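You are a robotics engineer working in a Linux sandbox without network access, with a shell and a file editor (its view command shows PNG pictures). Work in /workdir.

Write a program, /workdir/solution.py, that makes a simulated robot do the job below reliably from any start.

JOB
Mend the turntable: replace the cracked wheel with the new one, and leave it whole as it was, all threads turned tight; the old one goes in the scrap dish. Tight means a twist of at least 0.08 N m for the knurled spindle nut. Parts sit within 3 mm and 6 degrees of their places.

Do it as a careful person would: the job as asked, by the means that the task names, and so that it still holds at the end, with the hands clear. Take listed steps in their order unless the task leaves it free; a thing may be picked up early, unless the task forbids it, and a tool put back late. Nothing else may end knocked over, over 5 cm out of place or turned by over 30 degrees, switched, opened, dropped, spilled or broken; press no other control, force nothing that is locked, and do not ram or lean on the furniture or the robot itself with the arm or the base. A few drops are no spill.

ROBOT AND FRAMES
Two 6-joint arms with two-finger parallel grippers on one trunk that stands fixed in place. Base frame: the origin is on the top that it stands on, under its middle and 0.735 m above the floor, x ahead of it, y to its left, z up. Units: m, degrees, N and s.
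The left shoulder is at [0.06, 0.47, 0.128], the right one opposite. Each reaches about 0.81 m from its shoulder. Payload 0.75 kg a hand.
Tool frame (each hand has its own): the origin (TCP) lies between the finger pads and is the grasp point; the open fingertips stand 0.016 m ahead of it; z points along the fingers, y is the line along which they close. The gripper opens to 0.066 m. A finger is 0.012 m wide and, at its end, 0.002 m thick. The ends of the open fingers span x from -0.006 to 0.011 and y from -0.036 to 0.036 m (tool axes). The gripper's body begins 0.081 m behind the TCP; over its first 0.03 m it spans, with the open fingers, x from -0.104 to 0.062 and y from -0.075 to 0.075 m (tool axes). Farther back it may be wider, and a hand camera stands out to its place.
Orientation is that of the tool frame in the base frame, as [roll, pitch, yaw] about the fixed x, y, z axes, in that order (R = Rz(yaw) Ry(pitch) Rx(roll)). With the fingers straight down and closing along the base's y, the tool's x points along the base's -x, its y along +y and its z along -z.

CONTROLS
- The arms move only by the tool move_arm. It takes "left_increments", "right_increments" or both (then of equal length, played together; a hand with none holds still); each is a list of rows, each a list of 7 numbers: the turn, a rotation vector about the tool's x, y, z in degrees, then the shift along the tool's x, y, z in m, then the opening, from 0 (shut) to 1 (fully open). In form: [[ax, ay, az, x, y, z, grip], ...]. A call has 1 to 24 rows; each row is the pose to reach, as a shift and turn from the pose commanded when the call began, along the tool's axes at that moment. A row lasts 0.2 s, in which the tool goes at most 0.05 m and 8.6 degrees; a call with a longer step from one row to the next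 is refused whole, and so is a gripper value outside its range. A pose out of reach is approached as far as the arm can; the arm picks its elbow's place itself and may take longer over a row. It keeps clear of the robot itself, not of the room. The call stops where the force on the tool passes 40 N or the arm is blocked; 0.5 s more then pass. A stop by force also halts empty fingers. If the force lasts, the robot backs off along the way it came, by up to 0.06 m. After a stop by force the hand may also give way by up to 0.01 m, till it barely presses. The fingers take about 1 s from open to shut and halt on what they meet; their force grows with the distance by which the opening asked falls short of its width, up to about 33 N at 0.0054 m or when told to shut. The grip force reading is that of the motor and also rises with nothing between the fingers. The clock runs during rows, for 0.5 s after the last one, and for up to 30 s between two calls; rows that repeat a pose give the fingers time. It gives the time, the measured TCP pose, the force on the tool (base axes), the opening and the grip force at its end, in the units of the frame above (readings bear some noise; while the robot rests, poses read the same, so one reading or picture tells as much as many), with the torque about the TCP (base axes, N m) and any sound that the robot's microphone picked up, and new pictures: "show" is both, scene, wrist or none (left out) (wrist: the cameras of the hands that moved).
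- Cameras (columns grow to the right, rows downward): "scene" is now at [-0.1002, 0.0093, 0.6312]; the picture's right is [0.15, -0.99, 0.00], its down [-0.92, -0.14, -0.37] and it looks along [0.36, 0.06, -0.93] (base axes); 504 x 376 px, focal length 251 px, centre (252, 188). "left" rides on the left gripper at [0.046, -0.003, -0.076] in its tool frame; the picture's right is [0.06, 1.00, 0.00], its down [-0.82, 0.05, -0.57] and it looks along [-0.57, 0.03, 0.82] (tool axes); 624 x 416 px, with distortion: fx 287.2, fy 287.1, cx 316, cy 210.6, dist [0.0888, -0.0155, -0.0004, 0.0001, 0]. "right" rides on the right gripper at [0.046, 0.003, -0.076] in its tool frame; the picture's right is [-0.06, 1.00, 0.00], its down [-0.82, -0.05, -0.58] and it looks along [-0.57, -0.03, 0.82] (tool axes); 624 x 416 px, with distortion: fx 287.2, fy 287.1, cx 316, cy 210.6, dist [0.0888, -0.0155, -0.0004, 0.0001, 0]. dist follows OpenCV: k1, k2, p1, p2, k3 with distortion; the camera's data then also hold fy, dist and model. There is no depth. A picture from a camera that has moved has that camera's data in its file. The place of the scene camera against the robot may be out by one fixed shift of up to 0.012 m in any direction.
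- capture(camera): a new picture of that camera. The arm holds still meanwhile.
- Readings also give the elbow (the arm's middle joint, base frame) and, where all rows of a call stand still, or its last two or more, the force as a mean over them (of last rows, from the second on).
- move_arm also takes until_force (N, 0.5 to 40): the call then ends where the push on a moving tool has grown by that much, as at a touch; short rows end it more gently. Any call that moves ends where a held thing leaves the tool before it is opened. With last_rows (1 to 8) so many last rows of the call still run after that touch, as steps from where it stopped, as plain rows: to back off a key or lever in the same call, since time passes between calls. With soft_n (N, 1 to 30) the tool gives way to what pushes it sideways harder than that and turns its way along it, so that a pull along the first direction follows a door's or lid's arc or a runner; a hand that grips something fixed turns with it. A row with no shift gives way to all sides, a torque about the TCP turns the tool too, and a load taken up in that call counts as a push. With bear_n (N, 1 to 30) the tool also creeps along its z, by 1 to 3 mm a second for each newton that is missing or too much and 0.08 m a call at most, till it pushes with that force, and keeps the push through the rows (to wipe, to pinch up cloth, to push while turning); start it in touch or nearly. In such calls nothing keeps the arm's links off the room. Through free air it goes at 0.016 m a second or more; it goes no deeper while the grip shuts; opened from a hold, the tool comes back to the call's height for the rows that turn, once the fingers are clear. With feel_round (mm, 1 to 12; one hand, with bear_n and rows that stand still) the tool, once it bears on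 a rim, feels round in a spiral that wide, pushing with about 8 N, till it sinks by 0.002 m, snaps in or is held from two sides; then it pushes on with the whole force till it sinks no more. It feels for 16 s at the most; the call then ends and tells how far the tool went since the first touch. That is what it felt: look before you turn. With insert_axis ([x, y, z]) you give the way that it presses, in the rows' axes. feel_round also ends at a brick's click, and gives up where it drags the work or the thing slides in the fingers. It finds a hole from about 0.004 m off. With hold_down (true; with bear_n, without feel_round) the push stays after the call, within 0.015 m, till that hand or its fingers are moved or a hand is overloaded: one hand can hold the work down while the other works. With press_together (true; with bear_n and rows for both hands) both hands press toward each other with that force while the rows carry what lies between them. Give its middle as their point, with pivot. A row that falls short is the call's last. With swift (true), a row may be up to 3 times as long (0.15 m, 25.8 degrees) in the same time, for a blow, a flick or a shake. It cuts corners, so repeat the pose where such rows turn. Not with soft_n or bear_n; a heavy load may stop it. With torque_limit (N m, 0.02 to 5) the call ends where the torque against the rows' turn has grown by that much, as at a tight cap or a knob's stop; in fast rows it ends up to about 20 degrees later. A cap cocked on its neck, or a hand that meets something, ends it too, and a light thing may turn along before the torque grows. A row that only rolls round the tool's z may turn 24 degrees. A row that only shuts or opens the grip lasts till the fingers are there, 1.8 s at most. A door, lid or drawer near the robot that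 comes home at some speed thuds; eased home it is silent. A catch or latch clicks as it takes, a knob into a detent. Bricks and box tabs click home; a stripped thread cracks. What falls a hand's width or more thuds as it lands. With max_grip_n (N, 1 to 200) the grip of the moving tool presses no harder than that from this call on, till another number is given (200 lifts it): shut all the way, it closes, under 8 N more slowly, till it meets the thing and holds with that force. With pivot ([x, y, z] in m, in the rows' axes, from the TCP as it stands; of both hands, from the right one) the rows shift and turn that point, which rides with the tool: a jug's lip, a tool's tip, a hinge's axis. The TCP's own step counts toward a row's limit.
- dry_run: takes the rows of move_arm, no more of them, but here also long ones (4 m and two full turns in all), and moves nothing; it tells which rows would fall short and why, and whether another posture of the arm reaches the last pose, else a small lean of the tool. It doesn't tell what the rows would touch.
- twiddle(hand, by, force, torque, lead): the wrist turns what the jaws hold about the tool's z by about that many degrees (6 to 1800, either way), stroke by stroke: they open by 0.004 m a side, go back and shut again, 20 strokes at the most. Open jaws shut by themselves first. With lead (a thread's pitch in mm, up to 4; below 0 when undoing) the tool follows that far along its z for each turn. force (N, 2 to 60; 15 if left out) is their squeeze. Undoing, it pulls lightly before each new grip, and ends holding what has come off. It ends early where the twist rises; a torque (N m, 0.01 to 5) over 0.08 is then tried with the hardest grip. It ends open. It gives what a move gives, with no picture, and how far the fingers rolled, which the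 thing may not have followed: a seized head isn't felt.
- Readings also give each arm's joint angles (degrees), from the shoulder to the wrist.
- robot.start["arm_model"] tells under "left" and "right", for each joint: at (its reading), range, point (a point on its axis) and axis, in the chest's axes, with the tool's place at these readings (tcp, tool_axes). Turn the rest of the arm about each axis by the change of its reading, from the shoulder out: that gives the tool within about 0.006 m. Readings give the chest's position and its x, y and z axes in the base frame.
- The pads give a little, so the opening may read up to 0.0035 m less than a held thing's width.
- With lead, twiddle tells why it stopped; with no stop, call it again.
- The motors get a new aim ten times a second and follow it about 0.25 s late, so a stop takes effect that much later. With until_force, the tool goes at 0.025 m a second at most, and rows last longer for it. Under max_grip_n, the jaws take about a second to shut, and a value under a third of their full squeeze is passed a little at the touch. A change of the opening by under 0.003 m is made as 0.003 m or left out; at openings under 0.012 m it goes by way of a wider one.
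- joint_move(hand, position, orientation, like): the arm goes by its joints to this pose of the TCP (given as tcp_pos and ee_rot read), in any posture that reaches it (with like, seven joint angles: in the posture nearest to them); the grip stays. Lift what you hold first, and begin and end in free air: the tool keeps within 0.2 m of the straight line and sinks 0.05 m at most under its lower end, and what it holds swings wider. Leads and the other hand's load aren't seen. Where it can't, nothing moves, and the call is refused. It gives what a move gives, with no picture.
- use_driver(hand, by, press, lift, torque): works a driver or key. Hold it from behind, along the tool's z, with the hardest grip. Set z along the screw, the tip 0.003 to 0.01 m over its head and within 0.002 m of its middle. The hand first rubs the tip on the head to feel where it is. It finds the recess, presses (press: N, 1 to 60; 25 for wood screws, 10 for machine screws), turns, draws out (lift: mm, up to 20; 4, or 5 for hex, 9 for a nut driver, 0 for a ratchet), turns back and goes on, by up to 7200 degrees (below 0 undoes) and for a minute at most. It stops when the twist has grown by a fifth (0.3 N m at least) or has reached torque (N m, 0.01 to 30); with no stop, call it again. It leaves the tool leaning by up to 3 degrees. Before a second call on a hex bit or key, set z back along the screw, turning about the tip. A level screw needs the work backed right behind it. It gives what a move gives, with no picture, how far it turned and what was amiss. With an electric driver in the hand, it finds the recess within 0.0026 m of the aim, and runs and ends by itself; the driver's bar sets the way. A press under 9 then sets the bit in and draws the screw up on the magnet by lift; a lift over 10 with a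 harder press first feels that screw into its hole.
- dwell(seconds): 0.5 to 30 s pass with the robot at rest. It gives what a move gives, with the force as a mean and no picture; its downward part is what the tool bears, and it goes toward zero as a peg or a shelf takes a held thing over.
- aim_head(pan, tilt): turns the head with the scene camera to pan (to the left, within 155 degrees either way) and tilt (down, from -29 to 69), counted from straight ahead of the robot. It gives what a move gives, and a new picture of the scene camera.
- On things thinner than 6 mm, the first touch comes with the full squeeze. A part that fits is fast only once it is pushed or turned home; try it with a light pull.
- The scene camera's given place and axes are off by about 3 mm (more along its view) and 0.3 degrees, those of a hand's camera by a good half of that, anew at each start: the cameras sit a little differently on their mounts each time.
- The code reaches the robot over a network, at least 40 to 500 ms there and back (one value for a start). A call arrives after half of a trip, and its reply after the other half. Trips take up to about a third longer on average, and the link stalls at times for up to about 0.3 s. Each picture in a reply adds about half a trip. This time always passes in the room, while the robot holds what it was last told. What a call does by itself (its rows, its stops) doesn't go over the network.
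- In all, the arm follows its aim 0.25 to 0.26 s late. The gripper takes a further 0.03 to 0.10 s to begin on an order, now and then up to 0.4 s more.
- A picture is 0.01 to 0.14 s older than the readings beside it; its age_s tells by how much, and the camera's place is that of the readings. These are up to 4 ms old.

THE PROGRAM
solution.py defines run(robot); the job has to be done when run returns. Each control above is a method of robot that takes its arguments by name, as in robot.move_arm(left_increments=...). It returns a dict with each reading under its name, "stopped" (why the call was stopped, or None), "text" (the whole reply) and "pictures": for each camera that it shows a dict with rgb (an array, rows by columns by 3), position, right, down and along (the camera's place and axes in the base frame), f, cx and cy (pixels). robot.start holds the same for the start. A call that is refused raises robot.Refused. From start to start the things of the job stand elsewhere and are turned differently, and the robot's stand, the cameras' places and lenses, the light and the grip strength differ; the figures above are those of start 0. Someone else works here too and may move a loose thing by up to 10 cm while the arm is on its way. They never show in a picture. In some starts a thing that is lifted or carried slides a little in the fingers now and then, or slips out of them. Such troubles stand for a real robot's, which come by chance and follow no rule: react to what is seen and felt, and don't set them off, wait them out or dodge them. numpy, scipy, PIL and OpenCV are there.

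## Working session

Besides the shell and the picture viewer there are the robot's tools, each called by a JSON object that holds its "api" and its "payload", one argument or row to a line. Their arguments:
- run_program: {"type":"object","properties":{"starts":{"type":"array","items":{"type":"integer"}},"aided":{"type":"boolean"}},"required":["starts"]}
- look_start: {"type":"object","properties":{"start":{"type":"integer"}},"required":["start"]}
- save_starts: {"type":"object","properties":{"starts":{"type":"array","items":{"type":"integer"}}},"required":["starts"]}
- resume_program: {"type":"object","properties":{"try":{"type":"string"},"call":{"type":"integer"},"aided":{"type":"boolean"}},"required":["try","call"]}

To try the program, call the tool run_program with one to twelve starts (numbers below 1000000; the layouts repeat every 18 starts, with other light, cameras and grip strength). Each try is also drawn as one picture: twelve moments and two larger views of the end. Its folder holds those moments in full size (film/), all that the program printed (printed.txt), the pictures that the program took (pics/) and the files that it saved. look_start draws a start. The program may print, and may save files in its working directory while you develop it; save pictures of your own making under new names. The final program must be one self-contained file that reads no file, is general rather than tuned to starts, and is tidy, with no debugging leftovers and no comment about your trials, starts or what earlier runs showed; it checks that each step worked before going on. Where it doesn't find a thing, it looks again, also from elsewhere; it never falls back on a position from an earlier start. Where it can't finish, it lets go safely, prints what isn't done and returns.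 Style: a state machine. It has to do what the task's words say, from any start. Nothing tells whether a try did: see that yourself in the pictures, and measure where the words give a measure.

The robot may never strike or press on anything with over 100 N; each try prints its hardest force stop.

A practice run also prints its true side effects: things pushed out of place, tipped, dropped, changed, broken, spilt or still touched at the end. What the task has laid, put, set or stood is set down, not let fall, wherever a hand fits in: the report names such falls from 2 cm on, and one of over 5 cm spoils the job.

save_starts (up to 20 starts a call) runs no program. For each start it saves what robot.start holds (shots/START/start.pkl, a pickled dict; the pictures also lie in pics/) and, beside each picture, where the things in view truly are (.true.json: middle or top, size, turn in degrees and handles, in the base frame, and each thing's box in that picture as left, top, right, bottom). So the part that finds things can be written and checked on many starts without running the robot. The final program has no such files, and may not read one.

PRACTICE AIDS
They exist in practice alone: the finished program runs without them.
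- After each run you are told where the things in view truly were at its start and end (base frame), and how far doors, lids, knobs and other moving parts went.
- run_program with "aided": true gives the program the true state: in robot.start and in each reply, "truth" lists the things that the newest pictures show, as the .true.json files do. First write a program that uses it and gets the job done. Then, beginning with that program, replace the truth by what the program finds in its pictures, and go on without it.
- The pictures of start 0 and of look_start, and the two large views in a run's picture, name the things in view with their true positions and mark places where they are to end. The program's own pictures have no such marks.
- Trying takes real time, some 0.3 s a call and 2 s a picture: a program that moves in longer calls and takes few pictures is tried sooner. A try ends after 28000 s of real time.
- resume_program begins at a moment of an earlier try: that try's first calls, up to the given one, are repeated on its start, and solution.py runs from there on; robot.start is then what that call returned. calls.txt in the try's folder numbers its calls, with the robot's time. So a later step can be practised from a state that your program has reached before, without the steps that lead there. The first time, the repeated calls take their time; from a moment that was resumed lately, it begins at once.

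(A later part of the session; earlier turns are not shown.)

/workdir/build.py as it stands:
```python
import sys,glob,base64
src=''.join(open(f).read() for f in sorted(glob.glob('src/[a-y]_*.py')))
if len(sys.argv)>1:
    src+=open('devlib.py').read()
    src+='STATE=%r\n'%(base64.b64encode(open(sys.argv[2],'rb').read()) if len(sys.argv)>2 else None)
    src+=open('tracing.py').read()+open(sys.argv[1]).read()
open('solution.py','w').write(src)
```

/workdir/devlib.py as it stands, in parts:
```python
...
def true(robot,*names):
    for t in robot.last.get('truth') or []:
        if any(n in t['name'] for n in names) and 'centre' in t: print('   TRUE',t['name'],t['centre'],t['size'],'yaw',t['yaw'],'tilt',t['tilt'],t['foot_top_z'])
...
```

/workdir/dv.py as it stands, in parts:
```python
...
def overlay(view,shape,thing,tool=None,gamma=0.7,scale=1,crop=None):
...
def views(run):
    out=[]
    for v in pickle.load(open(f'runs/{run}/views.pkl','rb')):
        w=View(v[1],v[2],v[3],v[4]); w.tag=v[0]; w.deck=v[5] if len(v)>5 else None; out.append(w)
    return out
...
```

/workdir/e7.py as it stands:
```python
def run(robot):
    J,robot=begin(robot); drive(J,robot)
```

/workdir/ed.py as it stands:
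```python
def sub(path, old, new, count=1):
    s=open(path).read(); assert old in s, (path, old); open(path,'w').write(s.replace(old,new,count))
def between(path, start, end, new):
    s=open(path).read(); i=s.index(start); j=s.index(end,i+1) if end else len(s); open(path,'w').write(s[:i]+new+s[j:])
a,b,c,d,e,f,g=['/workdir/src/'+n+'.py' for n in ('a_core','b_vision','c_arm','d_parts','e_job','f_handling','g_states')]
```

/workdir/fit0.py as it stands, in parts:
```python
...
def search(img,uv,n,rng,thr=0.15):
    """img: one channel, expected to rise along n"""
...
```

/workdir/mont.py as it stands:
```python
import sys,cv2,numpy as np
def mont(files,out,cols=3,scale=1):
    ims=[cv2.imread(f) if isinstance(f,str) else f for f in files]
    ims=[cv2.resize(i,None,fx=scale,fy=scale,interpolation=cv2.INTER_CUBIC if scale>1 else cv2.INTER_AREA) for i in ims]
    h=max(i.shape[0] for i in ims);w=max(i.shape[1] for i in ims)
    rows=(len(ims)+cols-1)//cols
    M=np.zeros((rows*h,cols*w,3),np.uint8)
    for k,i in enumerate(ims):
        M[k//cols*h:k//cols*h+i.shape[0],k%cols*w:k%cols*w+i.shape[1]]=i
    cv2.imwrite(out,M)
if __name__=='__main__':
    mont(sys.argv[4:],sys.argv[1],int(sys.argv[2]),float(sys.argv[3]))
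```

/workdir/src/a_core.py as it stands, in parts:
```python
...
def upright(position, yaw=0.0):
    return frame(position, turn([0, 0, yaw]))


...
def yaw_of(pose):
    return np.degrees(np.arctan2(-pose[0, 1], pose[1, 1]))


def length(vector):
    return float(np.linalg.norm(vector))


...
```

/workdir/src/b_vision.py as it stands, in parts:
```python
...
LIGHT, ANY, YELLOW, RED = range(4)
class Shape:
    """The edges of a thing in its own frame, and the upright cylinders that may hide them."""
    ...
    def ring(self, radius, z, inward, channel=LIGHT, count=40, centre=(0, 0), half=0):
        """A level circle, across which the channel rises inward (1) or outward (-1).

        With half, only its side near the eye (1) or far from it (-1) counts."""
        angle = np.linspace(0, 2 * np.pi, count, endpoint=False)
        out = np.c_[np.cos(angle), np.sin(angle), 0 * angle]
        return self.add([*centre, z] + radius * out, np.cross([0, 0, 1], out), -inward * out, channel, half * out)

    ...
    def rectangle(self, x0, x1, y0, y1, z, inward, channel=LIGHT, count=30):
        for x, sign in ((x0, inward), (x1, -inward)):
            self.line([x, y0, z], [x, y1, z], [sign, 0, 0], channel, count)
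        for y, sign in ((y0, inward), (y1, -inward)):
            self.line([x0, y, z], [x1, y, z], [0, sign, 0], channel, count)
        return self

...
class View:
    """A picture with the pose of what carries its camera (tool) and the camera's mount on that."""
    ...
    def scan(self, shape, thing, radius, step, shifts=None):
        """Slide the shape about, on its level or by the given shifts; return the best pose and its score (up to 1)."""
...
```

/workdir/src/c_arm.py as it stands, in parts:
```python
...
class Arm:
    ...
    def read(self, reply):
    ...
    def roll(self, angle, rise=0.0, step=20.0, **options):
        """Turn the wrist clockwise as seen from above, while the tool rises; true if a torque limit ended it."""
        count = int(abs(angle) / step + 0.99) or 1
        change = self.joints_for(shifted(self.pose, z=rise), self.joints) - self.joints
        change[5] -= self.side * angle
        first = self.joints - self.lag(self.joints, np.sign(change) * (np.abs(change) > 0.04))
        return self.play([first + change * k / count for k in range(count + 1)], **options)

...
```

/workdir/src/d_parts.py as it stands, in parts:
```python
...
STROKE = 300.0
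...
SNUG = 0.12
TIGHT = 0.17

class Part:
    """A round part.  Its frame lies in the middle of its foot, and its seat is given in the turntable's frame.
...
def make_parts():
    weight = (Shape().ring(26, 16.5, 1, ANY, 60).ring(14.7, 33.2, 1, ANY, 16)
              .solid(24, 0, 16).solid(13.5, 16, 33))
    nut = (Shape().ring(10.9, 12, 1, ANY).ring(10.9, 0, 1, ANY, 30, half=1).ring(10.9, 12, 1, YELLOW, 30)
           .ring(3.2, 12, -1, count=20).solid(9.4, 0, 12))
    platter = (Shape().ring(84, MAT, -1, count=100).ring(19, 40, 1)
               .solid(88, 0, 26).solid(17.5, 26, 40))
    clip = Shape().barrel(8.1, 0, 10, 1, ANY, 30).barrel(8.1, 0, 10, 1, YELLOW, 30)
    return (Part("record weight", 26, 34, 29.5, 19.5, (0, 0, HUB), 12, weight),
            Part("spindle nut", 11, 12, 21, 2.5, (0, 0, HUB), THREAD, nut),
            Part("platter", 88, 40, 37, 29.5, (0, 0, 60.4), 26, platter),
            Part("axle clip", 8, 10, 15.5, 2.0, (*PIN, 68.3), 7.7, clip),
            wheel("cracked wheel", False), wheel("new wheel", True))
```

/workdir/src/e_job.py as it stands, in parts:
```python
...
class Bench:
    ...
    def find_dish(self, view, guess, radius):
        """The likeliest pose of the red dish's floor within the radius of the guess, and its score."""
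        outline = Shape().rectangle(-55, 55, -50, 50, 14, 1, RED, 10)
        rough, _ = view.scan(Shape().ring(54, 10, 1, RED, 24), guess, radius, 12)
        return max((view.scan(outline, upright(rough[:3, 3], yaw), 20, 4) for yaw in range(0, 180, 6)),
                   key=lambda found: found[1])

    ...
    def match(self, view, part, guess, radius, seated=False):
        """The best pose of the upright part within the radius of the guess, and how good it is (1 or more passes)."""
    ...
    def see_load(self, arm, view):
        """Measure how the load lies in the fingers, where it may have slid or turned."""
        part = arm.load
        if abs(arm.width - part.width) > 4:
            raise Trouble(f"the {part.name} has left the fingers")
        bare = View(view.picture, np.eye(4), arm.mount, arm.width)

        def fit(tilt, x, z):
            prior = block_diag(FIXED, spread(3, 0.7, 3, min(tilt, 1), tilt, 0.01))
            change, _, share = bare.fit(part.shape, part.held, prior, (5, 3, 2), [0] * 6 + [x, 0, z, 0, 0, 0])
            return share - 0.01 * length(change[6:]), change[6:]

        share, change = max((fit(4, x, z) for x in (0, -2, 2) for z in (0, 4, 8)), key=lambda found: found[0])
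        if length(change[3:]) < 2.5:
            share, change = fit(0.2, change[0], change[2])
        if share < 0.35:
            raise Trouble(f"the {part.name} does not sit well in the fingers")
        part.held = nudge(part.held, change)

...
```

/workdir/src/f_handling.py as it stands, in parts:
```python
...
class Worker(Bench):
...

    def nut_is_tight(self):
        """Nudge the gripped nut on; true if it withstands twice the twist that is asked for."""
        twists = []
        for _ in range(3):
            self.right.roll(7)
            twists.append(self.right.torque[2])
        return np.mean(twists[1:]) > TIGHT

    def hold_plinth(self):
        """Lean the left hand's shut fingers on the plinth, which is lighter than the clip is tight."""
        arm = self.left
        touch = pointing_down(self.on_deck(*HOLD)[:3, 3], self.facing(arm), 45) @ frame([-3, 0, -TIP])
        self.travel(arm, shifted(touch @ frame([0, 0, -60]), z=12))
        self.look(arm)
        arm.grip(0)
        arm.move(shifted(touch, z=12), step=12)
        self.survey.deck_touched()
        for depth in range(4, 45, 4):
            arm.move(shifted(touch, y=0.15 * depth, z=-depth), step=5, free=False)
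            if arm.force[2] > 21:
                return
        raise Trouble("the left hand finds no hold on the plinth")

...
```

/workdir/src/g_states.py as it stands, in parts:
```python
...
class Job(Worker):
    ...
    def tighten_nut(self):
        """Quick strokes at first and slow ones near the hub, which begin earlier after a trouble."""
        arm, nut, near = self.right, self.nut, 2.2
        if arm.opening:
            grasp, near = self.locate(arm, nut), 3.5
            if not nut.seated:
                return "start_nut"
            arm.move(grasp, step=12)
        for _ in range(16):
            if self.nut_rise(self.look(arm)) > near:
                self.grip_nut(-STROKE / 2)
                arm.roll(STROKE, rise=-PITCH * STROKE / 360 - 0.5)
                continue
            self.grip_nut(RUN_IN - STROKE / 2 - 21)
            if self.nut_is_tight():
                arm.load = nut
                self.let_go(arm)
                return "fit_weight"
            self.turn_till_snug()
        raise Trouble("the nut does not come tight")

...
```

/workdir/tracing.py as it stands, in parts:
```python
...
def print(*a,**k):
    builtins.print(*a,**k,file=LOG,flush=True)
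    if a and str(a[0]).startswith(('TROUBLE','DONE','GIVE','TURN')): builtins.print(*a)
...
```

```bash
cd /workdir && python3 - <<'EOF'
from ed import *
sub(e,'''        if length(change[3:]) < 2.5:
            share, change = fit(0.2, change[0], change[2])
''','''        level = fit(0.2, change[0], change[2])
        if level[0] > share - 0.08:
            share, change = level
''')
between(f,"    def nut_is_tight(self):","    def hold_plinth",'''    def nut_is_tight(self):
        """Nudge the gripped nut on; true if it withstands twice the twist that is asked for."""
        twists = []
        for _ in range(2):
            self.right.roll(7)
            twists.append(self.right.torque[2])
        return np.mean(twists) > TIGHT

''')
sub(g,"RUN_IN - STROKE / 2 - 21","RUN_IN - STROKE / 2 - 14")
sub(d,"TIGHT = 0.17","TIGHT = 0.18")
sub(d,'Part("platter", 88, 40, 37, 29.5,','Part("platter", 88, 40, 37, 28.5,')
EOF
cat > t24.py <<'EOF'
from dv import *
import re
ims=[]
for run in sys.argv[1:]:
    V=pickle.load(open(f'runs/{run}/views.pkl','rb')); log=open(f'runs/{run}/log.txt').read().split('\n')
    for a,b in zip(log,log[1:]):
        m=re.search(r'#\d+ v(\d+) l',a)
        if m and b.startswith('     dish'):
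            v=V[int(m.group(1))]; x=[float(t) for t in re.findall(r'-?[\d.]+',b)]
            w=View(v[1],v[2],v[3],v[4]); im=overlay(w,Shape().rectangle(-55,55,-50,50,14,1,RED,10),upright(x[:3],x[3])); ims.append(cv2.resize(im,None,fx=.6,fy=.6,interpolation=cv2.INTER_AREA)); print(run,x)
cv2.imwrite('v/a.png',np.vstack([np.hstack(ims[k:k+3]+[ims[0]*0]*(3-len(ims[k:k+3]))) for k in range(0,len(ims),3)]))
EOF
python3 t24.py 039_start200 039_start203 039_start206 039_start207 039_start211 039_start215; grep -h -m1 dish runs/039*/log.txt
```

```text
039_start200 [30.0, 212.0, 4.0, 84.0, 0.95]
039_start203 [38.0, 208.0, 4.0, 78.0, 0.83]
039_start206 [54.0, 200.0, 4.0, -0.0, 0.77]
039_start207 [38.0, 188.0, 4.0, 102.0, 0.99]
039_start211 [34.0, 220.0, 4.0, 66.0, 0.83]
039_start215 [14.0, 196.0, 4.0, 108.0, 0.67]
     dish [ 30. 220.   4.] 84 0.96
     dish [ 46. 212.   4.] 78 0.97
     dish [ 30. 204.   4.] 90 0.91
     dish [ 34. 192.   4.] 102 0.97
     dish [ 26. 216.   4.] 66 0.99
     dish [ 26. 204.   4.] 108 0.99
```

View /workdir/v/a.png

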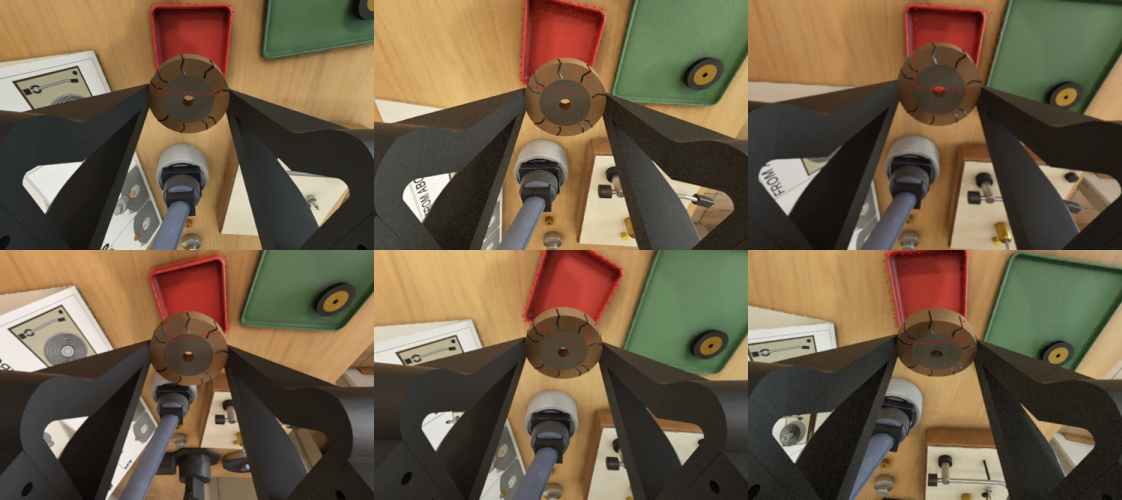

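```bash
cd /workdir && python3 - <<'EOF'
import json,glob
for s in (2,5,8,9,13,17):
    for t in json.load(open(glob.glob(f'shots/{s}/pics/*scene.true.json')[0])) if True else []:
        pass
    d=json.load(open(glob.glob(f'shots/{s}/pics/*scene.true.json')[0])); d=d if isinstance(d,list) else d.get('things',d)
    print(s,[(t['name'],t.get('size')) for t in d if 'scrap' in t['name']])
EOF
cat > t25.py <<'EOF'
from dv import *
import re
parts={p.name:p for p in make_parts()}
for run in sys.argv[1:]:
    V=pickle.load(open(f'runs/{run}/views.pkl','rb')); log=open(f'runs/{run}/log.txt').read().split('\n')
    first=[float(t) for t in re.findall(r'-?[\d.]+',next(l for l in log if l.startswith('     dish') or ' dish [' in l).split('dish')[1])]
    for a,b in zip(log,log[1:]):
        m=re.search(r'#\d+ v(\d+) l',a)
        if m and b.startswith('     dish'):
            v=V[int(m.group(1))]; w=View(v[1],v[2],v[3],v[4],(parts[v[11]].shape,v[10])); guess=upright(first[:3],first[3])
            rough,sc=w.scan(Shape().ring(54,10,1,RED,24),guess,130,12); s='%s first %s rough %s %.2f'%(run,first[:2],rough[:2,3],sc)
            for rad,(a_,b_) in ((20,(55,50)),(36,(55,50)),(36,(53,48))):
                outline=Shape().rectangle(-a_,a_,-b_,b_,14,1,RED,10)
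                f,sc=max((w.scan(outline,upright(rough[:3,3],yaw),rad,4) for yaw in range(0,180,6)),key=lambda f:f[1]); s+=' | %s %.0f %.2f'%(f[:2,3],yaw_of(f),sc)
            print(s)
EOF
python3 t25.py 039_start200 039_start203 039_start206 039_start207 039_start211 039_start215 037_start104 037_start110 037_start111 037_start114
```

```text
2 [('turntable scrap', [0.104, 0.094]), ('scrap dish', [0.11, 0.1, 0.022])]
5 [('turntable scrap', [0.104, 0.094]), ('scrap dish', [0.11, 0.1, 0.022])]
8 [('turntable scrap', [0.104, 0.094]), ('scrap dish', [0.11, 0.1, 0.022])]
9 [('turntable scrap', [0.104, 0.094]), ('scrap dish', [0.11, 0.1, 0.022])]
13 [('turntable scrap', [0.104, 0.094]), ('scrap dish', [0.11, 0.1, 0.022])]
17 [('turntable scrap', [0.104, 0.094])]
039_start200 first [30.0, 220.0] rough [ 42. 208.] 0.87 | [ 30. 212.] 84 0.95 | [ 30. 212.] 84 0.95 | [ 30. 216.] 174 0.92
039_start203 first [46.0, 212.0] rough [ 46. 212.] 0.85 | [ 38. 208.] 78 0.83 | [ 38. 208.] 78 0.83 | [ 42. 212.] 168 0.89
039_start206 first [30.0, 204.0] rough [ 66. 204.] 0.75 | [ 54. 200.] -0 0.77 | [ 38. 200.] 6 0.91 | [ 38. 204.] 6 0.95
039_start207 first [34.0, 192.0] rough [ 34. 192.] 0.99 | [ 38. 188.] 102 0.99 | [ 38. 188.] 102 0.99 | [ 34. 192.] 102 0.95
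039_start211 first [26.0, 216.0] rough [ 38. 216.] 0.73 | [ 34. 220.] 66 0.83 | [ 34. 220.] 66 0.83 | [ 38. 224.] 156 0.82
039_start215 first [26.0, 204.0] rough [ 14. 216.] 0.76 | [ 14. 196.] 108 0.67 | [ 14. 196.] 108 0.67 | [ 14. 204.] 18 0.77
037_start104 first [6.0, 132.0] rough [  6. 144.] 0.89 | [  6. 140.] -0 0.83 | [  6. 140.] -0 0.83 | [  2. 144.] -0 0.84
037_start110 first [38.0, 216.0] rough [ 26. 216.] 0.95 | [ 30. 208.] 84 0.88 | [ 30. 208.] 84 0.88 | [ 30. 216.] 174 0.94
037_start111 first [70.0, 180.0] rough [ 58. 180.] 0.87 | [ 70. 176.] 6 0.82 | [ 70. 176.] 6 0.82 | [ 66. 180.] 6 0.90
037_start114 first [2.0, 172.0] rough [  2. 172.] 0.93 | [ -2. 172.] 102 0.95 | [ -2. 172.] 102 0.95 | [ -2. 172.] 102 0.98
```

```bash
cd /workdir && python3 - <<'EOF'
from ed import *
sub(e,"upright(rough[:3, 3], yaw), 20, 4)","upright(rough[:3, 3], yaw), 36, 4)")
EOF
python3 build.py e7.py
```

```text
(no output)
```

{"api": "run_program", "payload": {
  "starts": [306,307,309,310,312,313,316,317,318,320,321,322]
}}

```text
start 306: the program ran to its end; ended at 850 s after 474 calls; force stops 0; side effects: none; picture: runs/040_start306/film.png
truly, at the start (base frame, m): turntable middle [0.194, -0.124, 0.054], turned 102.0 degrees; new wheel middle [0.25, 0.163, 0.017], turned 80.0 degrees; platter middle [0.201, -0.158, 0.08], turned 102.0 degrees; record weight middle [0.201, -0.158, 0.117], turned 102.0 degrees; turntable scrap top [0.0, 0.194, 0.004], turned 73.0 degrees; spares tray middle [0.222, 0.203, 0.006], turned 80.0 degrees
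truly, at the end (base frame, m): turntable middle [0.192, -0.129, 0.054], turned 100.0 degrees; new wheel middle [0.237, -0.119, 0.064], turned 80.0 degrees; platter middle [0.198, -0.163, 0.08], turned 100.0 degrees; record weight middle [0.199, -0.162, 0.117], turned 102.0 degrees; axle clip middle [0.237, -0.119, 0.074], turned 23.0 degrees; knurled spindle nut middle [0.198, -0.163, 0.106], turned -18.0 degrees; cracked wheel middle [0.0, 0.193, 0.009], turned 100.0 degrees; turntable scrap top [0.003, 0.194, 0.004], turned 73.0 degrees; spares tray middle [0.222, 0.203, 0.006], turned 80.0 degrees; scrap dish middle [0.003, 0.194, 0.011], turned 73.0 degrees
DONE

start 307: the program ran to its end; ended at 757 s after 423 calls; force stops 0; side effects: none; picture: runs/040_start307/film.png
truly, at the start (base frame, m): turntable middle [0.2, -0.124, 0.054], turned 83.0 degrees; new wheel middle [0.242, 0.125, 0.017], turned 73.0 degrees; platter middle [0.196, -0.159, 0.08], turned 83.0 degrees; record weight middle [0.196, -0.159, 0.117], turned 83.0 degrees; turntable scrap top [0.03, 0.214, 0.004], turned 72.0 degrees; spares tray middle [0.219, 0.169, 0.006], turned 73.0 degrees; scrap dish middle [0.03, 0.214, 0.011], turned 72.0 degrees
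truly, at the end (base frame, m): turntable middle [0.198, -0.13, 0.054], turned 82.0 degrees; new wheel middle [0.245, -0.134, 0.064], turned 71.0 degrees; platter middle [0.193, -0.165, 0.08], turned 82.0 degrees; record weight middle [0.193, -0.165, 0.117], turned 83.0 degrees; axle clip middle [0.245, -0.134, 0.074], turned 9.0 degrees; cracked wheel middle [0.032, 0.209, 0.009], turned 83.0 degrees; turntable scrap top [0.03, 0.212, 0.004], turned 72.0 degrees; spares tray middle [0.219, 0.169, 0.006], turned 73.0 degrees; scrap dish middle [0.03, 0.212, 0.011], turned 72.0 degrees
DONE

start 309: the program ran to its end; ended at 784 s after 480 calls; force stops 0; side effects: none; picture: runs/040_start309/film.png
truly, at the start (base frame, m): turntable middle [0.213, -0.07, 0.054], turned 81.0 degrees; new wheel middle [0.264, 0.187, 0.017], turned 88.0 degrees; platter middle [0.208, -0.104, 0.08], turned 81.0 degrees; record weight middle [0.208, -0.104, 0.117], turned 81.0 degrees; turntable scrap top [0.069, 0.175, 0.004], turned 96.0 degrees; spares tray middle [0.23, 0.223, 0.006], turned 88.0 degrees; scrap dish middle [0.069, 0.175, 0.011], turned 96.0 degrees
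truly, at the end (base frame, m): turntable middle [0.213, -0.072, 0.054], turned 81.0 degrees; new wheel middle [0.259, -0.078, 0.064], turned 88.0 degrees; platter middle [0.207, -0.106, 0.08], turned 80.0 degrees; record weight middle [0.208, -0.107, 0.117], turned 79.0 degrees; axle clip middle [0.259, -0.078, 0.074], turned 5.0 degrees; cracked wheel middle [0.071, 0.177, 0.009], turned 81.0 degrees; turntable scrap top [0.069, 0.175, 0.004], turned 96.0 degrees; spares tray middle [0.23, 0.223, 0.006], turned 88.0 degrees; scrap dish middle [0.069, 0.175, 0.011], turned 96.0 degrees
TROUBLE #433 tighten_nut the right arm was stopped in row 5 (right hand): the held thing left the tool; the commanded pose is now the measured one
DONE

start 310: the program ran to its end; ended at 654 s after 403 calls; force stops 0; side effects: none; picture: runs/040_start310/film.png
truly, at the start (base frame, m): turntable middle [0.189, -0.1, 0.054], turned 89.0 degrees; new wheel middle [0.257, 0.21, 0.017], turned 94.0 degrees; platter middle [0.188, -0.135, 0.08], turned 89.0 degrees; record weight middle [0.188, -0.135, 0.117], turned 89.0 degrees; turntable scrap top [0.016, 0.174, 0.004], turned 121.0 degrees; spares tray middle [0.22, 0.243, 0.006], turned 94.0 degrees; scrap dish middle [0.016, 0.174, 0.011], turned 121.0 degrees
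truly, at the end (base frame, m): turntable middle [0.187, -0.105, 0.054], turned 88.0 degrees; new wheel middle [0.233, -0.105, 0.064], turned 96.0 degrees; platter middle [0.186, -0.14, 0.08], turned 89.0 degrees; record weight middle [0.186, -0.139, 0.117], turned 89.0 degrees; axle clip middle [0.233, -0.105, 0.074], turned 13.0 degrees; knurled spindle nut middle [0.186, -0.14, 0.106], turned -35.0 degrees; cracked wheel middle [0.016, 0.173, 0.009], turned 88.0 degrees; turntable scrap top [0.016, 0.174, 0.004], turned 121.0 degrees; spares tray middle [0.22, 0.243, 0.006], turned 94.0 degrees; scrap dish middle [0.016, 0.174, 0.011], turned 121.0 degrees
DONE

start 312: the program ran to its end; ended at 737 s after 447 calls; force stops 0; side effects: none; picture: runs/040_start312/film.png
truly, at the start (base frame, m): turntable middle [0.175, -0.192, 0.054], turned 91.0 degrees; new wheel middle [0.251, 0.159, 0.017], turned 103.0 degrees; platter middle [0.176, -0.227, 0.08], turned 91.0 degrees; record weight middle [0.176, -0.227, 0.117], turned 91.0 degrees; turntable scrap top [0.002, 0.167, 0.004], turned 104.0 degrees
truly, at the end (base frame, m): turntable middle [0.171, -0.2, 0.054], turned 89.0 degrees; new wheel middle [0.217, -0.199, 0.064], turned 104.0 degrees; platter middle [0.17, -0.235, 0.08], turned 89.0 degrees; record weight middle [0.171, -0.234, 0.117], turned 90.0 degrees; knurled spindle nut middle [0.17, -0.235, 0.106], turned -39.0 degrees; cracked wheel middle [-0.004, 0.169, 0.009], turned 89.0 degrees; turntable scrap top [0.002, 0.165, 0.004], turned 104.0 degrees; spares tray middle [0.209, 0.185, 0.006], turned 103.0 degrees; scrap dish middle [0.002, 0.165, 0.011], turned 104.0 degrees
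DONE

start 313: the program ran to its end; ended at 660 s after 444 calls; force stops 0; side effects: none; picture: runs/040_start313/film.png
truly, at the start (base frame, m): turntable middle [0.197, -0.076, 0.054], turned 90.0 degrees; new wheel middle [0.236, 0.196, 0.017], turned 80.0 degrees; platter middle [0.197, -0.111, 0.08], turned 90.0 degrees; record weight middle [0.197, -0.111, 0.117], turned 90.0 degrees; turntable scrap top [0.038, 0.183, 0.004], turned 86.0 degrees; spares tray middle [0.207, 0.237, 0.006], turned 80.0 degrees; scrap dish middle [0.038, 0.183, 0.011], turned 86.0 degrees
truly, at the end (base frame, m): turntable middle [0.195, -0.084, 0.054], turned 89.0 degrees; new wheel middle [0.242, -0.083, 0.064], turned 74.0 degrees; platter middle [0.195, -0.119, 0.08], turned 89.0 degrees; record weight middle [0.194, -0.119, 0.117], turned 89.0 degrees; axle clip middle [0.242, -0.082, 0.074], turned 13.0 degrees; knurled spindle nut middle [0.195, -0.119, 0.106], turned 131.0 degrees; cracked wheel middle [0.034, 0.187, 0.009], turned 90.0 degrees; turntable scrap top [0.035, 0.183, 0.004], turned 86.0 degrees; spares tray middle [0.207, 0.237, 0.006], turned 80.0 degrees; scrap dish middle [0.035, 0.183, 0.011], turned 86.0 degrees
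DONE

start 316: the program ran to its end; ended at 789 s after 439 calls; force stops 0; side effects: none; picture: runs/040_start316/film.png
truly, at the start (base frame, m): turntable middle [0.236, -0.084, 0.054], turned 84.0 degrees; new wheel middle [0.242, 0.166, 0.017], turned 84.0 degrees; platter middle [0.232, -0.119, 0.08], turned 84.0 degrees; record weight middle [0.232, -0.119, 0.117], turned 84.0 degrees; turntable scrap top [0.018, 0.18, 0.004], turned 105.0 degrees; spares tray middle [0.211, 0.205, 0.006], turned 84.0 degrees; scrap dish middle [0.018, 0.18, 0.011], turned 105.0 degrees
truly, at the end (base frame, m): turntable middle [0.233, -0.096, 0.054], turned 83.0 degrees; new wheel middle [0.28, -0.1, 0.064], turned 84.0 degrees; platter middle [0.229, -0.131, 0.08], turned 83.0 degrees; record weight middle [0.23, -0.13, 0.117], turned 83.0 degrees; axle clip middle [0.28, -0.099, 0.074], turned 7.0 degrees; knurled spindle nut middle [0.229, -0.131, 0.106], turned -44.0 degrees; cracked wheel middle [0.018, 0.178, 0.009], turned 84.0 degrees; turntable scrap top [0.018, 0.179, 0.004], turned 105.0 degrees; spares tray middle [0.211, 0.205, 0.006], turned 84.0 degrees; scrap dish middle [0.018, 0.179, 0.011], turned 105.0 degrees
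TROUBLE #384 tighten_nut the right arm was stopped in row 15 (right hand): the held thing left the tool; the commanded pose is now the measured one
DONE

start 317: the program ran to its end; ended at 696 s after 426 calls; force stops 0; side effects: none; picture: runs/040_start317/film.png
truly, at the start (base frame, m): turntable middle [0.206, -0.117, 0.054], turned 102.0 degrees; new wheel middle [0.242, 0.143, 0.017], turned 94.0 degrees; platter middle [0.214, -0.152, 0.08], turned 102.0 degrees; record weight middle [0.214, -0.152, 0.117], turned 102.0 degrees; turntable scrap top [0.033, 0.161, 0.004], turned 87.0 degrees; spares tray middle [0.205, 0.176, 0.006], turned 94.0 degrees; scrap dish middle [0.033, 0.161, 0.011], turned 87.0 degrees
truly, at the end (base frame, m): turntable middle [0.204, -0.122, 0.054], turned 101.0 degrees; new wheel middle [0.249, -0.111, 0.064], turned 92.0 degrees; platter middle [0.211, -0.156, 0.08], turned 101.0 degrees; record weight middle [0.211, -0.155, 0.117], turned 102.0 degrees; axle clip middle [0.249, -0.11, 0.074], turned 26.0 degrees; knurled spindle nut middle [0.211, -0.156, 0.106], turned -14.0 degrees; cracked wheel middle [0.036, 0.162, 0.009], turned 142.0 degrees; turntable scrap top [0.035, 0.162, 0.004], turned 87.0 degrees; spares tray middle [0.204, 0.176, 0.006], turned 94.0 degrees; scrap dish middle [0.035, 0.162, 0.011], turned 87.0 degrees
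DONE

start 318: the program ran to its end; ended at 692 s after 439 calls; force stops 0; side effects: none; picture: runs/040_start318/film.png
truly, at the start (base frame, m): turntable middle [0.206, -0.15, 0.054], turned 76.0 degrees; new wheel middle [0.262, 0.154, 0.017], turned 95.0 degrees; platter middle [0.198, -0.184, 0.08], turned 76.0 degrees; record weight middle [0.198, -0.184, 0.117], turned 76.0 degrees; turntable scrap top [0.013, 0.187, 0.004], turned 79.0 degrees; spares tray middle [0.224, 0.186, 0.006], turned 95.0 degrees
truly, at the end (base frame, m): turntable middle [0.202, -0.16, 0.054], turned 76.0 degrees; new wheel middle [0.247, -0.169, 0.064], turned 93.0 degrees; platter middle [0.193, -0.194, 0.08], turned 75.0 degrees; record weight middle [0.193, -0.193, 0.117], turned 76.0 degrees; axle clip middle [0.247, -0.17, 0.074], turned 0.0 degrees; cracked wheel middle [0.014, 0.181, 0.009], turned 76.0 degrees; turntable scrap top [0.013, 0.184, 0.004], turned 79.0 degrees; spares tray middle [0.224, 0.186, 0.006], turned 95.0 degrees; scrap dish middle [0.013, 0.184, 0.011], turned 79.0 degrees
DONE

start 320: the program ran to its end; ended at 741 s after 429 calls; force stops 0; side effects: none; picture: runs/040_start320/film.png
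truly, at the start (base frame, m): turntable middle [0.188, -0.086, 0.054], turned 90.0 degrees; new wheel middle [0.246, 0.147, 0.017], turned 84.0 degrees; platter middle [0.188, -0.121, 0.08], turned 90.0 degrees; record weight middle [0.188, -0.121, 0.117], turned 90.0 degrees; turntable scrap top [0.002, 0.136, 0.004], turned 89.0 degrees; spares tray middle [0.215, 0.186, 0.006], turned 84.0 degrees; scrap dish middle [0.002, 0.136, 0.011], turned 89.0 degrees
truly, at the end (base frame, m): turntable middle [0.185, -0.095, 0.054], turned 89.0 degrees; new wheel middle [0.231, -0.094, 0.064], turned 82.0 degrees; platter middle [0.184, -0.129, 0.08], turned 89.0 degrees; record weight middle [0.184, -0.13, 0.117], turned 89.0 degrees; axle clip middle [0.232, -0.094, 0.074], turned 13.0 degrees; knurled spindle nut middle [0.184, -0.13, 0.106], turned -34.0 degrees; cracked wheel middle [0.003, 0.138, 0.009], turned 178.0 degrees; turntable scrap top [0.002, 0.136, 0.004], turned 89.0 degrees; spares tray middle [0.215, 0.186, 0.006], turned 84.0 degrees; scrap dish middle [0.002, 0.136, 0.011], turned 89.0 degrees
DONE

start 321: the program ran to its end; ended at 705 s after 484 calls; force stops 0; side effects: none; picture: runs/040_start321/film.png
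truly, at the start (base frame, m): turntable middle [0.208, -0.082, 0.054], turned 89.0 degrees; new wheel middle [0.242, 0.226, 0.017], turned 81.0 degrees; platter middle [0.207, -0.117, 0.08], turned 89.0 degrees; record weight middle [0.207, -0.117, 0.117], turned 89.0 degrees; turntable scrap top [0.025, 0.224, 0.004], turned 103.0 degrees; spares tray middle [0.213, 0.267, 0.006], turned 81.0 degrees; scrap dish middle [0.025, 0.224, 0.011], turned 103.0 degrees
truly, at the end (base frame, m): turntable middle [0.206, -0.088, 0.054], turned 88.0 degrees; new wheel middle [0.252, -0.087, 0.064], turned 79.0 degrees; platter middle [0.204, -0.123, 0.08], turned 87.0 degrees; record weight middle [0.205, -0.122, 0.117], turned 87.0 degrees; axle clip middle [0.252, -0.087, 0.074], turned 13.0 degrees; knurled spindle nut middle [0.204, -0.123, 0.106], turned -36.0 degrees; cracked wheel middle [0.026, 0.219, 0.009], turned 83.0 degrees; turntable scrap top [0.025, 0.223, 0.004], turned 103.0 degrees; spares tray middle [0.213, 0.267, 0.006], turned 81.0 degrees; scrap dish middle [0.025, 0.223, 0.011], turned 103.0 degrees
TROUBLE #298 press_clip the clip has not snapped home
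TROUBLE #453 fit_weight the right arm was stopped in row 11 (right hand): the held thing left the tool; the commanded pose is now the measured one
DONE

start 322: the program ran to its end; ended at 901 s after 449 calls; force stops 0; side effects: none; picture: runs/040_start322/film.png
truly, at the start (base frame, m): turntable middle [0.212, -0.131, 0.054], turned 100.0 degrees; new wheel middle [0.239, 0.138, 0.017], turned 72.0 degrees; platter middle [0.218, -0.166, 0.08], turned 100.0 degrees; record weight middle [0.218, -0.166, 0.117], turned 100.0 degrees; turntable scrap top [0.019, 0.185, 0.004], turned 92.0 degrees; spares tray middle [0.217, 0.183, 0.006], turned 72.0 degrees; scrap dish middle [0.019, 0.185, 0.011], turned 92.0 degrees
truly, at the end (base frame, m): turntable middle [0.21, -0.136, 0.054], turned 99.0 degrees; new wheel middle [0.256, -0.126, 0.064], turned 71.0 degrees; platter middle [0.215, -0.171, 0.08], turned 98.0 degrees; record weight middle [0.216, -0.169, 0.117], turned 103.0 degrees; axle clip middle [0.255, -0.127, 0.074], turned 23.0 degrees; cracked wheel middle [0.018, 0.187, 0.009], turned 99.0 degrees; turntable scrap top [0.019, 0.184, 0.004], turned 92.0 degrees; spares tray middle [0.217, 0.183, 0.006], turned 72.0 degrees; scrap dish middle [0.019, 0.184, 0.011], turned 92.0 degrees
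DONE
```

```bash
cd /workdir; cat > nutlog.sh <<'EOF'
for r in "$@"; do echo "=== $r"; sed -n '/== start_nut/,/== fit_weight/p' $r/log.txt | sed 's/#[0-9]* v[0-9]* r.*//' | grep -v 'spot\|width\|^ *$' | awk '/rise/{printf "r%s ",$2;next} /load/{printf "L%s ",$4;next} {print}' | cut -c1-220; done
EOF
bash nutlog.sh runs/040_start{313,309,316}; for r in runs/040*; do grep -o '\[[-0-9]* [-0-9.]*\] \[[-0-9]* [-0-9.]*\]== fit_w' $r/log.txt; done | tr '\n' ' '; sed -n '/== fit_clip/,/== fit_platter/p;/== fit_weight/,$p' runs/040_start321/log.txt | cut -c1-170
```

```text
=== runs/040_start313
== start_nut 441s stash 310
L0.77 L0.66      on #328 [0.   0.   8.17] [ 0.1 -1.9  7.9]
     lowered 3.2 [-3.3 -5.2  9.7]
r5.91 == tighten_nut 473s stash 334
r6.31 r5.12 r4.24 r3.45 r2.63 r1.76  [-102 0.06] [-95 0.06] [-150 -0.09] [-12 0.07] [-67 -0.02] [71 0.06] [16 -0.01] [154 0.04]  
r1.24  [-102 0.08] [-95 0.10] [-150 -0.06] [-12 0.11] [-67 -0.03] [71 0.13] [16 -0.06] [154 0.07]  
r0.40  [-102 0.08] [-95 0.05] [-149 -0.09] [-38 -0.14 STOP]  
r0.84  [-104 0.19] [-99 0.43]== fit_weight 625s stash 418
=== runs/040_start309
== start_nut 521s stash 334
L0.72 L0.74      on #356 [0.   0.   6.45] [-0.5  2.9 11. ]
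     lowered 1.4 [ 0.1  2.7 10.9]
r5.63 == tighten_nut 561s stash 362
r5.71 r4.98 r4.04 r3.08 r2.15  [-102 0.08] [-95 0.11] [-149 -0.12] [-11 0.07] [-66 -0.05] [72 0.09] [17 0.01] [155 0.15]  
r1.42  [-101 0.08] [-94 0.10] [-149 -0.11] [-11 0.02] [-65 -0.05] [73 0.12] [18 -0.07] [156 0.14]  
r0.76  [-102 0.12] [-95 0.09] [-149 -0.09] [-11 0.06] [-66 -0.03] [72 0.10]#433 717s      TROUBLE r p [ 193.7  -115.87  120.94] yaw 53.8 z [-1.39 -1.05] w 0.0 F [-0.9 -2.3 -2.2] Tz 0.02
TROUBLE #433 tighten_nut the right arm was stopped in row 5 (right hand): the held thing left the tool; the commanded pose is now the measured one
== tighten_nut 725s stash 439
r0.52  [-103 0.23] [-96 0.21]== fit_weight 742s stash 452
=== runs/040_start316
== start_nut 515s stash 299
L0.79 L0.77      on #313 [0.   0.   6.37] [2.6 3.  9.6]
     lowered 1.4 [-0.4  1.2 13.5]
r5.39 == tighten_nut 551s stash 320
r5.50 r4.63 r3.67 r2.83 r1.88  [-101 0.07] [-94 0.03] [-149 -0.06] [-11 0.02] [-65 0.00] [73 0.02] [18 -0.02] [156 0.04]  
r1.11  [-102 0.04] [-95 -0.01] [-149 -0.12] [-11 0.03] [-66 0.02] [72 0.05] [17 0.00] [155 0.05]  
r0.46  [-101 0.00] [-94 0.02] [-149 -0.05] [-11 0.01] [-66 -0.01] [72 -0.01] [18 -0.14]#384 702s      TROUBLE r p [ 223.45 -123.82  119.7 ] yaw -30.2 z [-1.93 -0.37] w 0.0 F [-0.5 -1.2 -0.5] Tz -0.01
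TROUBLE #384 tighten_nut the right arm was stopped in row 15 (right hand): the held thing left the tool; the commanded pose is now the measured one
== tighten_nut 710s stash 390
r0.43  [-103 0.15] [-97 0.17] [-152 0.00] [-15 0.39]  
r0.49  [-103 0.30] [-97 0.22]== fit_weight 747s stash 413
[-105 0.33] [-99 0.29]== fit_w [-103 0.25] [-97 0.19]== fit_w [-103 0.23] [-96 0.21]== fit_w [-103 0.22] [-97 0.15]== fit_w [-103 0.28] [-97 0.15]== fit_w [-104 0.19] [-99 0.43]== fit_w [-103 0.30] [-97 0.22]== fit_w [-104 0.30] [-98 0.23]== fit_w [-104 0.27] [-99 0.20]== fit_w [-102 0.33] [-96 0.22]== fit_w [-104 0.25] [-98 0.18]== fit_w [-104 0.23] [-97 0.15]== fit_w == fit_clip 374s stash 263
  #265 v55 r 0.75 [ 0.4 -0.1  1.5  0.  -0.1 -0. ] deck [ 199.9 -122.3]
     spot axle clip 0.77 0.43 ([197.8, -173.5, 51.9], [-51.3, -0.8, 51.9])
  #267 v56 r 0.75 [-0.3 -0.3 -1.1 -0.1  0.   0. ] deck [ 199.7 -122.5]
     spot axle clip 0.76 0.57 ([197.8, -174.0, 51.6], [-51.5, -1.1, 51.6])
     width 14.7 #274 yaw 87 lean 0 grip 32.9
  #277 v57 r 0.78 [-0.3  0.3 -0.2  0.2  0.3 -0.1] deck [ 199.7 -122.6]
     load axle clip 0.90 [-1.  -0.1  0.8 -0.  -0. ] at [ 1.6 -0.1 18.9]
  #279 v58 r 0.85 [ 0.1  0.4  0.3 -0.2 -0.   0. ] deck [ 199.5 -122.8]
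     load axle clip 0.70 [ 0.3  0.  -0.7  0.   0. ] at [ 1.9 -0.1 18.2]
     on #281 [0.   0.   2.68] [0.6 2.8 5.9]
== press_clip 401s stash 286
  #288 v59 r 0.81 [ 0.2  0.  -0.7  0.  -0.1 -0. ] deck [ 199.5 -122.7]
     spot axle clip 0.84 1.00 ([247.8, -88.2, 68.5], [37.2, -46.3, 68.5])
#292 409s       r p [245.68 -86.67  94.99] yaw 161.3 z [0.08 0.39] w 6.3 F [-0.1  2.6 19.5] Tz 0.0
#293 411s       r p [245.71 -86.47  94.99] yaw 161.4 z [0.17 0.68] w 6.5 F [ 0.2  3.4 22.1] Tz -0.05
#294 414s       r p [245.66 -86.69  94.79] yaw 161.2 z [0.49 1.2 ] w 6.5 F [-1.8 -3.9 21.3] Tz -0.01
#295 416s       r p [245.65 -86.68  94.86] yaw 161.6 z [0.49 1.32] w 6.5 F [-1.7 -2.  25.1] Tz -0.09
  #298 v60 r 0.81 [ 0.1  0.  -0.3 -0.1  0.1  0. ] deck [ 199.3 -122.9]
     spot axle clip 0.84 1.00 ([247.6, -88.5, 68.4], [37.0, -46.3, 68.4])
TROUBLE #298 press_clip the clip has not snapped home
== press_clip 425s stash 304
  #306 v61 r 0.83 [-0.2  0.   0.8  0.  -0.   0. ] deck [ 199.3 -122.9]
     spot axle clip 0.84 1.00 ([247.6, -88.6, 68.3], [36.9, -46.3, 68.3])
#309 430s       r p [245.15 -87.29  95.75] yaw 161.9 z [-0.05  0.27] w 5.7 F [ 0.9  3.6 19.2] Tz -0.06
#310 432s       r p [245.19 -86.9   95.63] yaw 161.9 z [0.08 0.65] w 6.5 F [ 1.   2.9 21.4] Tz -0.01
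#311 435s       r p [245.14 -87.12  94.8 ] yaw 161.7 z [0.33 0.97] w 6.5 F [ 1.   2.9 23.3] Tz -0.02
     SOUND #311 ['heard: snap'] Fz 23
  #314 v62 r 0.81 [ 0.  -0.  -0.7 -0.  -0.   0. ] deck [ 199.3 -122.9]
     spot axle clip 0.83 1.00 ([247.8, -88.4, 67.5], [37.1, -46.5, 67.5])
== fit_platter 437s stash 314
 [-104 0.25] [-98 0.18]== fit_weight 650s stash 443
  #445 v80 r
     spot record weight 0.86 0.76 ([3.7, -280.9, -1.8], [-168.2, 187.2, -1.8])
     width 28.8 #449 yaw 87 lean 1 grip 33.1
  #452 v81 r TRIM [-0.09 -1.28  0.46 -1.12 -0.32 -0.71]
     load record weight 0.74 [-2.  -0.4 -0.7  0.1  0. ] at [ 2.9 -0.4 37.4]
#453 665s      TROUBLE r p [   1.58 -278.63  159.09] yaw 87.1 z [-1.2   0.94] w 0.0 F [1.2 1.5 2.6] Tz 0.04
     SOUND #453 ['heard: thud'] Fz 3
TROUBLE #453 fit_weight the right arm was stopped in row 11 (right hand): the held thing left the tool; the commanded pose is now the measured one
== fit_weight 670s stash 458
  #460 v82 r
     spot record weight 0.00 0.00 None
  #462 v83 r
     spot record weight 0.85 0.79 ([6.8, -276.9, -1.8], [-164.1, 184.4, -1.8])
     width 28.8 #467 yaw 87 lean 0 grip 33.2
  #470 v84 r
     load record weight 0.79 [-1.  -0.2 -0.7  0.   0. ] at [ 2.7 -0.2 37.1]
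  #473 v85 r 0.99 [ 0.2 -0.1  0.7 -0.1 -0.   0. ] deck [ 199.7 -123.1]
     load record weight 0.81 [ 0.3  0.1 -0.5  0.  -0.1] at [ 3.  -0.2 36.6]
     on #476 [0.   0.   6.36] [0.7 1.5 4.6]
     lowered 0.6 [-0.8  0.2  8. ]
  #483 v86 r 0.78 [-0.1 -0.3 -0.3  0.3 -0.2  0. ] deck [ 200.2 -122. ]
     spot record weight 0.90 0.89 ([200.3, -122.1, 100.6], [-0.0, -0.1, 100.6])
== clear_hands 701s stash 483
stash 484
DONE
```

```bash
cd /workdir && grep -c None runs/040*/log.txt | tr '\n' ' '; echo; grep -h "spot" runs/0[34]*/log.txt | awk '{n=$2" "$3; if($3~/^[0-9]/){n=$2;a=$3;b=$4}else{a=$4;b=$5}; if($0!~/None/){q=a/0.45; r=(a+b)/1.05; if(r<q)q=r; if(!(n in m)||q<m[n])m[n]=q; c[n]++}} END{for(n in m)print n,c[n],m[n]}'; grep -h "load" runs/040*/log.txt | awk '{n=$2" "$3; if($3~/^[0-9]/){n=$2;a=$3}else{a=$4}; if(!(n in m)||a<m[n])m[n]=a; c[n]++} END{for(n in m)print "load",n,c[n],m[n]}'; python3 - <<'EOF'
import glob,re
for r in sorted(glob.glob('/workdir/runs/040*')):
    st='';out=[]
    for l in open(r+'/log.txt'):
        m=re.search(r'== (\w+)',l)
        if m: st=m.group(1)
        m=re.match(r'     load (\D+) ([\d.]+) \[(.*?)\] at \[(.*?)\]',l)
        if m:
            z=float(m.group(4).split()[2]); nom={'record weight':36,'spindle nut':18.3,'platter':44.3,'axle clip':17.8}.get(m.group(1),17.8)
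            if z>nom+3: out.append('%s:%.1f'%(st,z-nom))
        m=re.search(r'lowered (\S+)',l)
        if m and abs(float(m.group(1)))>2.5: out.append('%s:low%s'%(st,m.group(1)))
    print(r[-3:],*out)
EOF
```

```text
runs/040_start306/log.txt:0 runs/040_start307/log.txt:0 runs/040_start309/log.txt:0 runs/040_start310/log.txt:0 runs/040_start312/log.txt:0 runs/040_start313/log.txt:0 runs/040_start316/log.txt:0 runs/040_start317/log.txt:0 runs/040_start318/log.txt:0 runs/040_start320/log.txt:0 runs/040_start321/log.txt:1 runs/040_start322/log.txt:0 
new wheel 99 1.73333
cracked wheel 90 1.19048
platter 91 1.04762
axle clip 131 1.00952
record weight 91 1.47619
spindle nut 81 1.24762
load new wheel 48 0.91
load cracked wheel 48 0.78
load platter 48 0.92
load axle clip 48 0.67
load record weight 49 0.61
load spindle nut 36 0.64
306
307
309
310
312 scrap_old_wheel:3.1
313 start_nut:low3.2
316
317
318
320
321 remove_platter:9.7
322 start_nut:3.2
```

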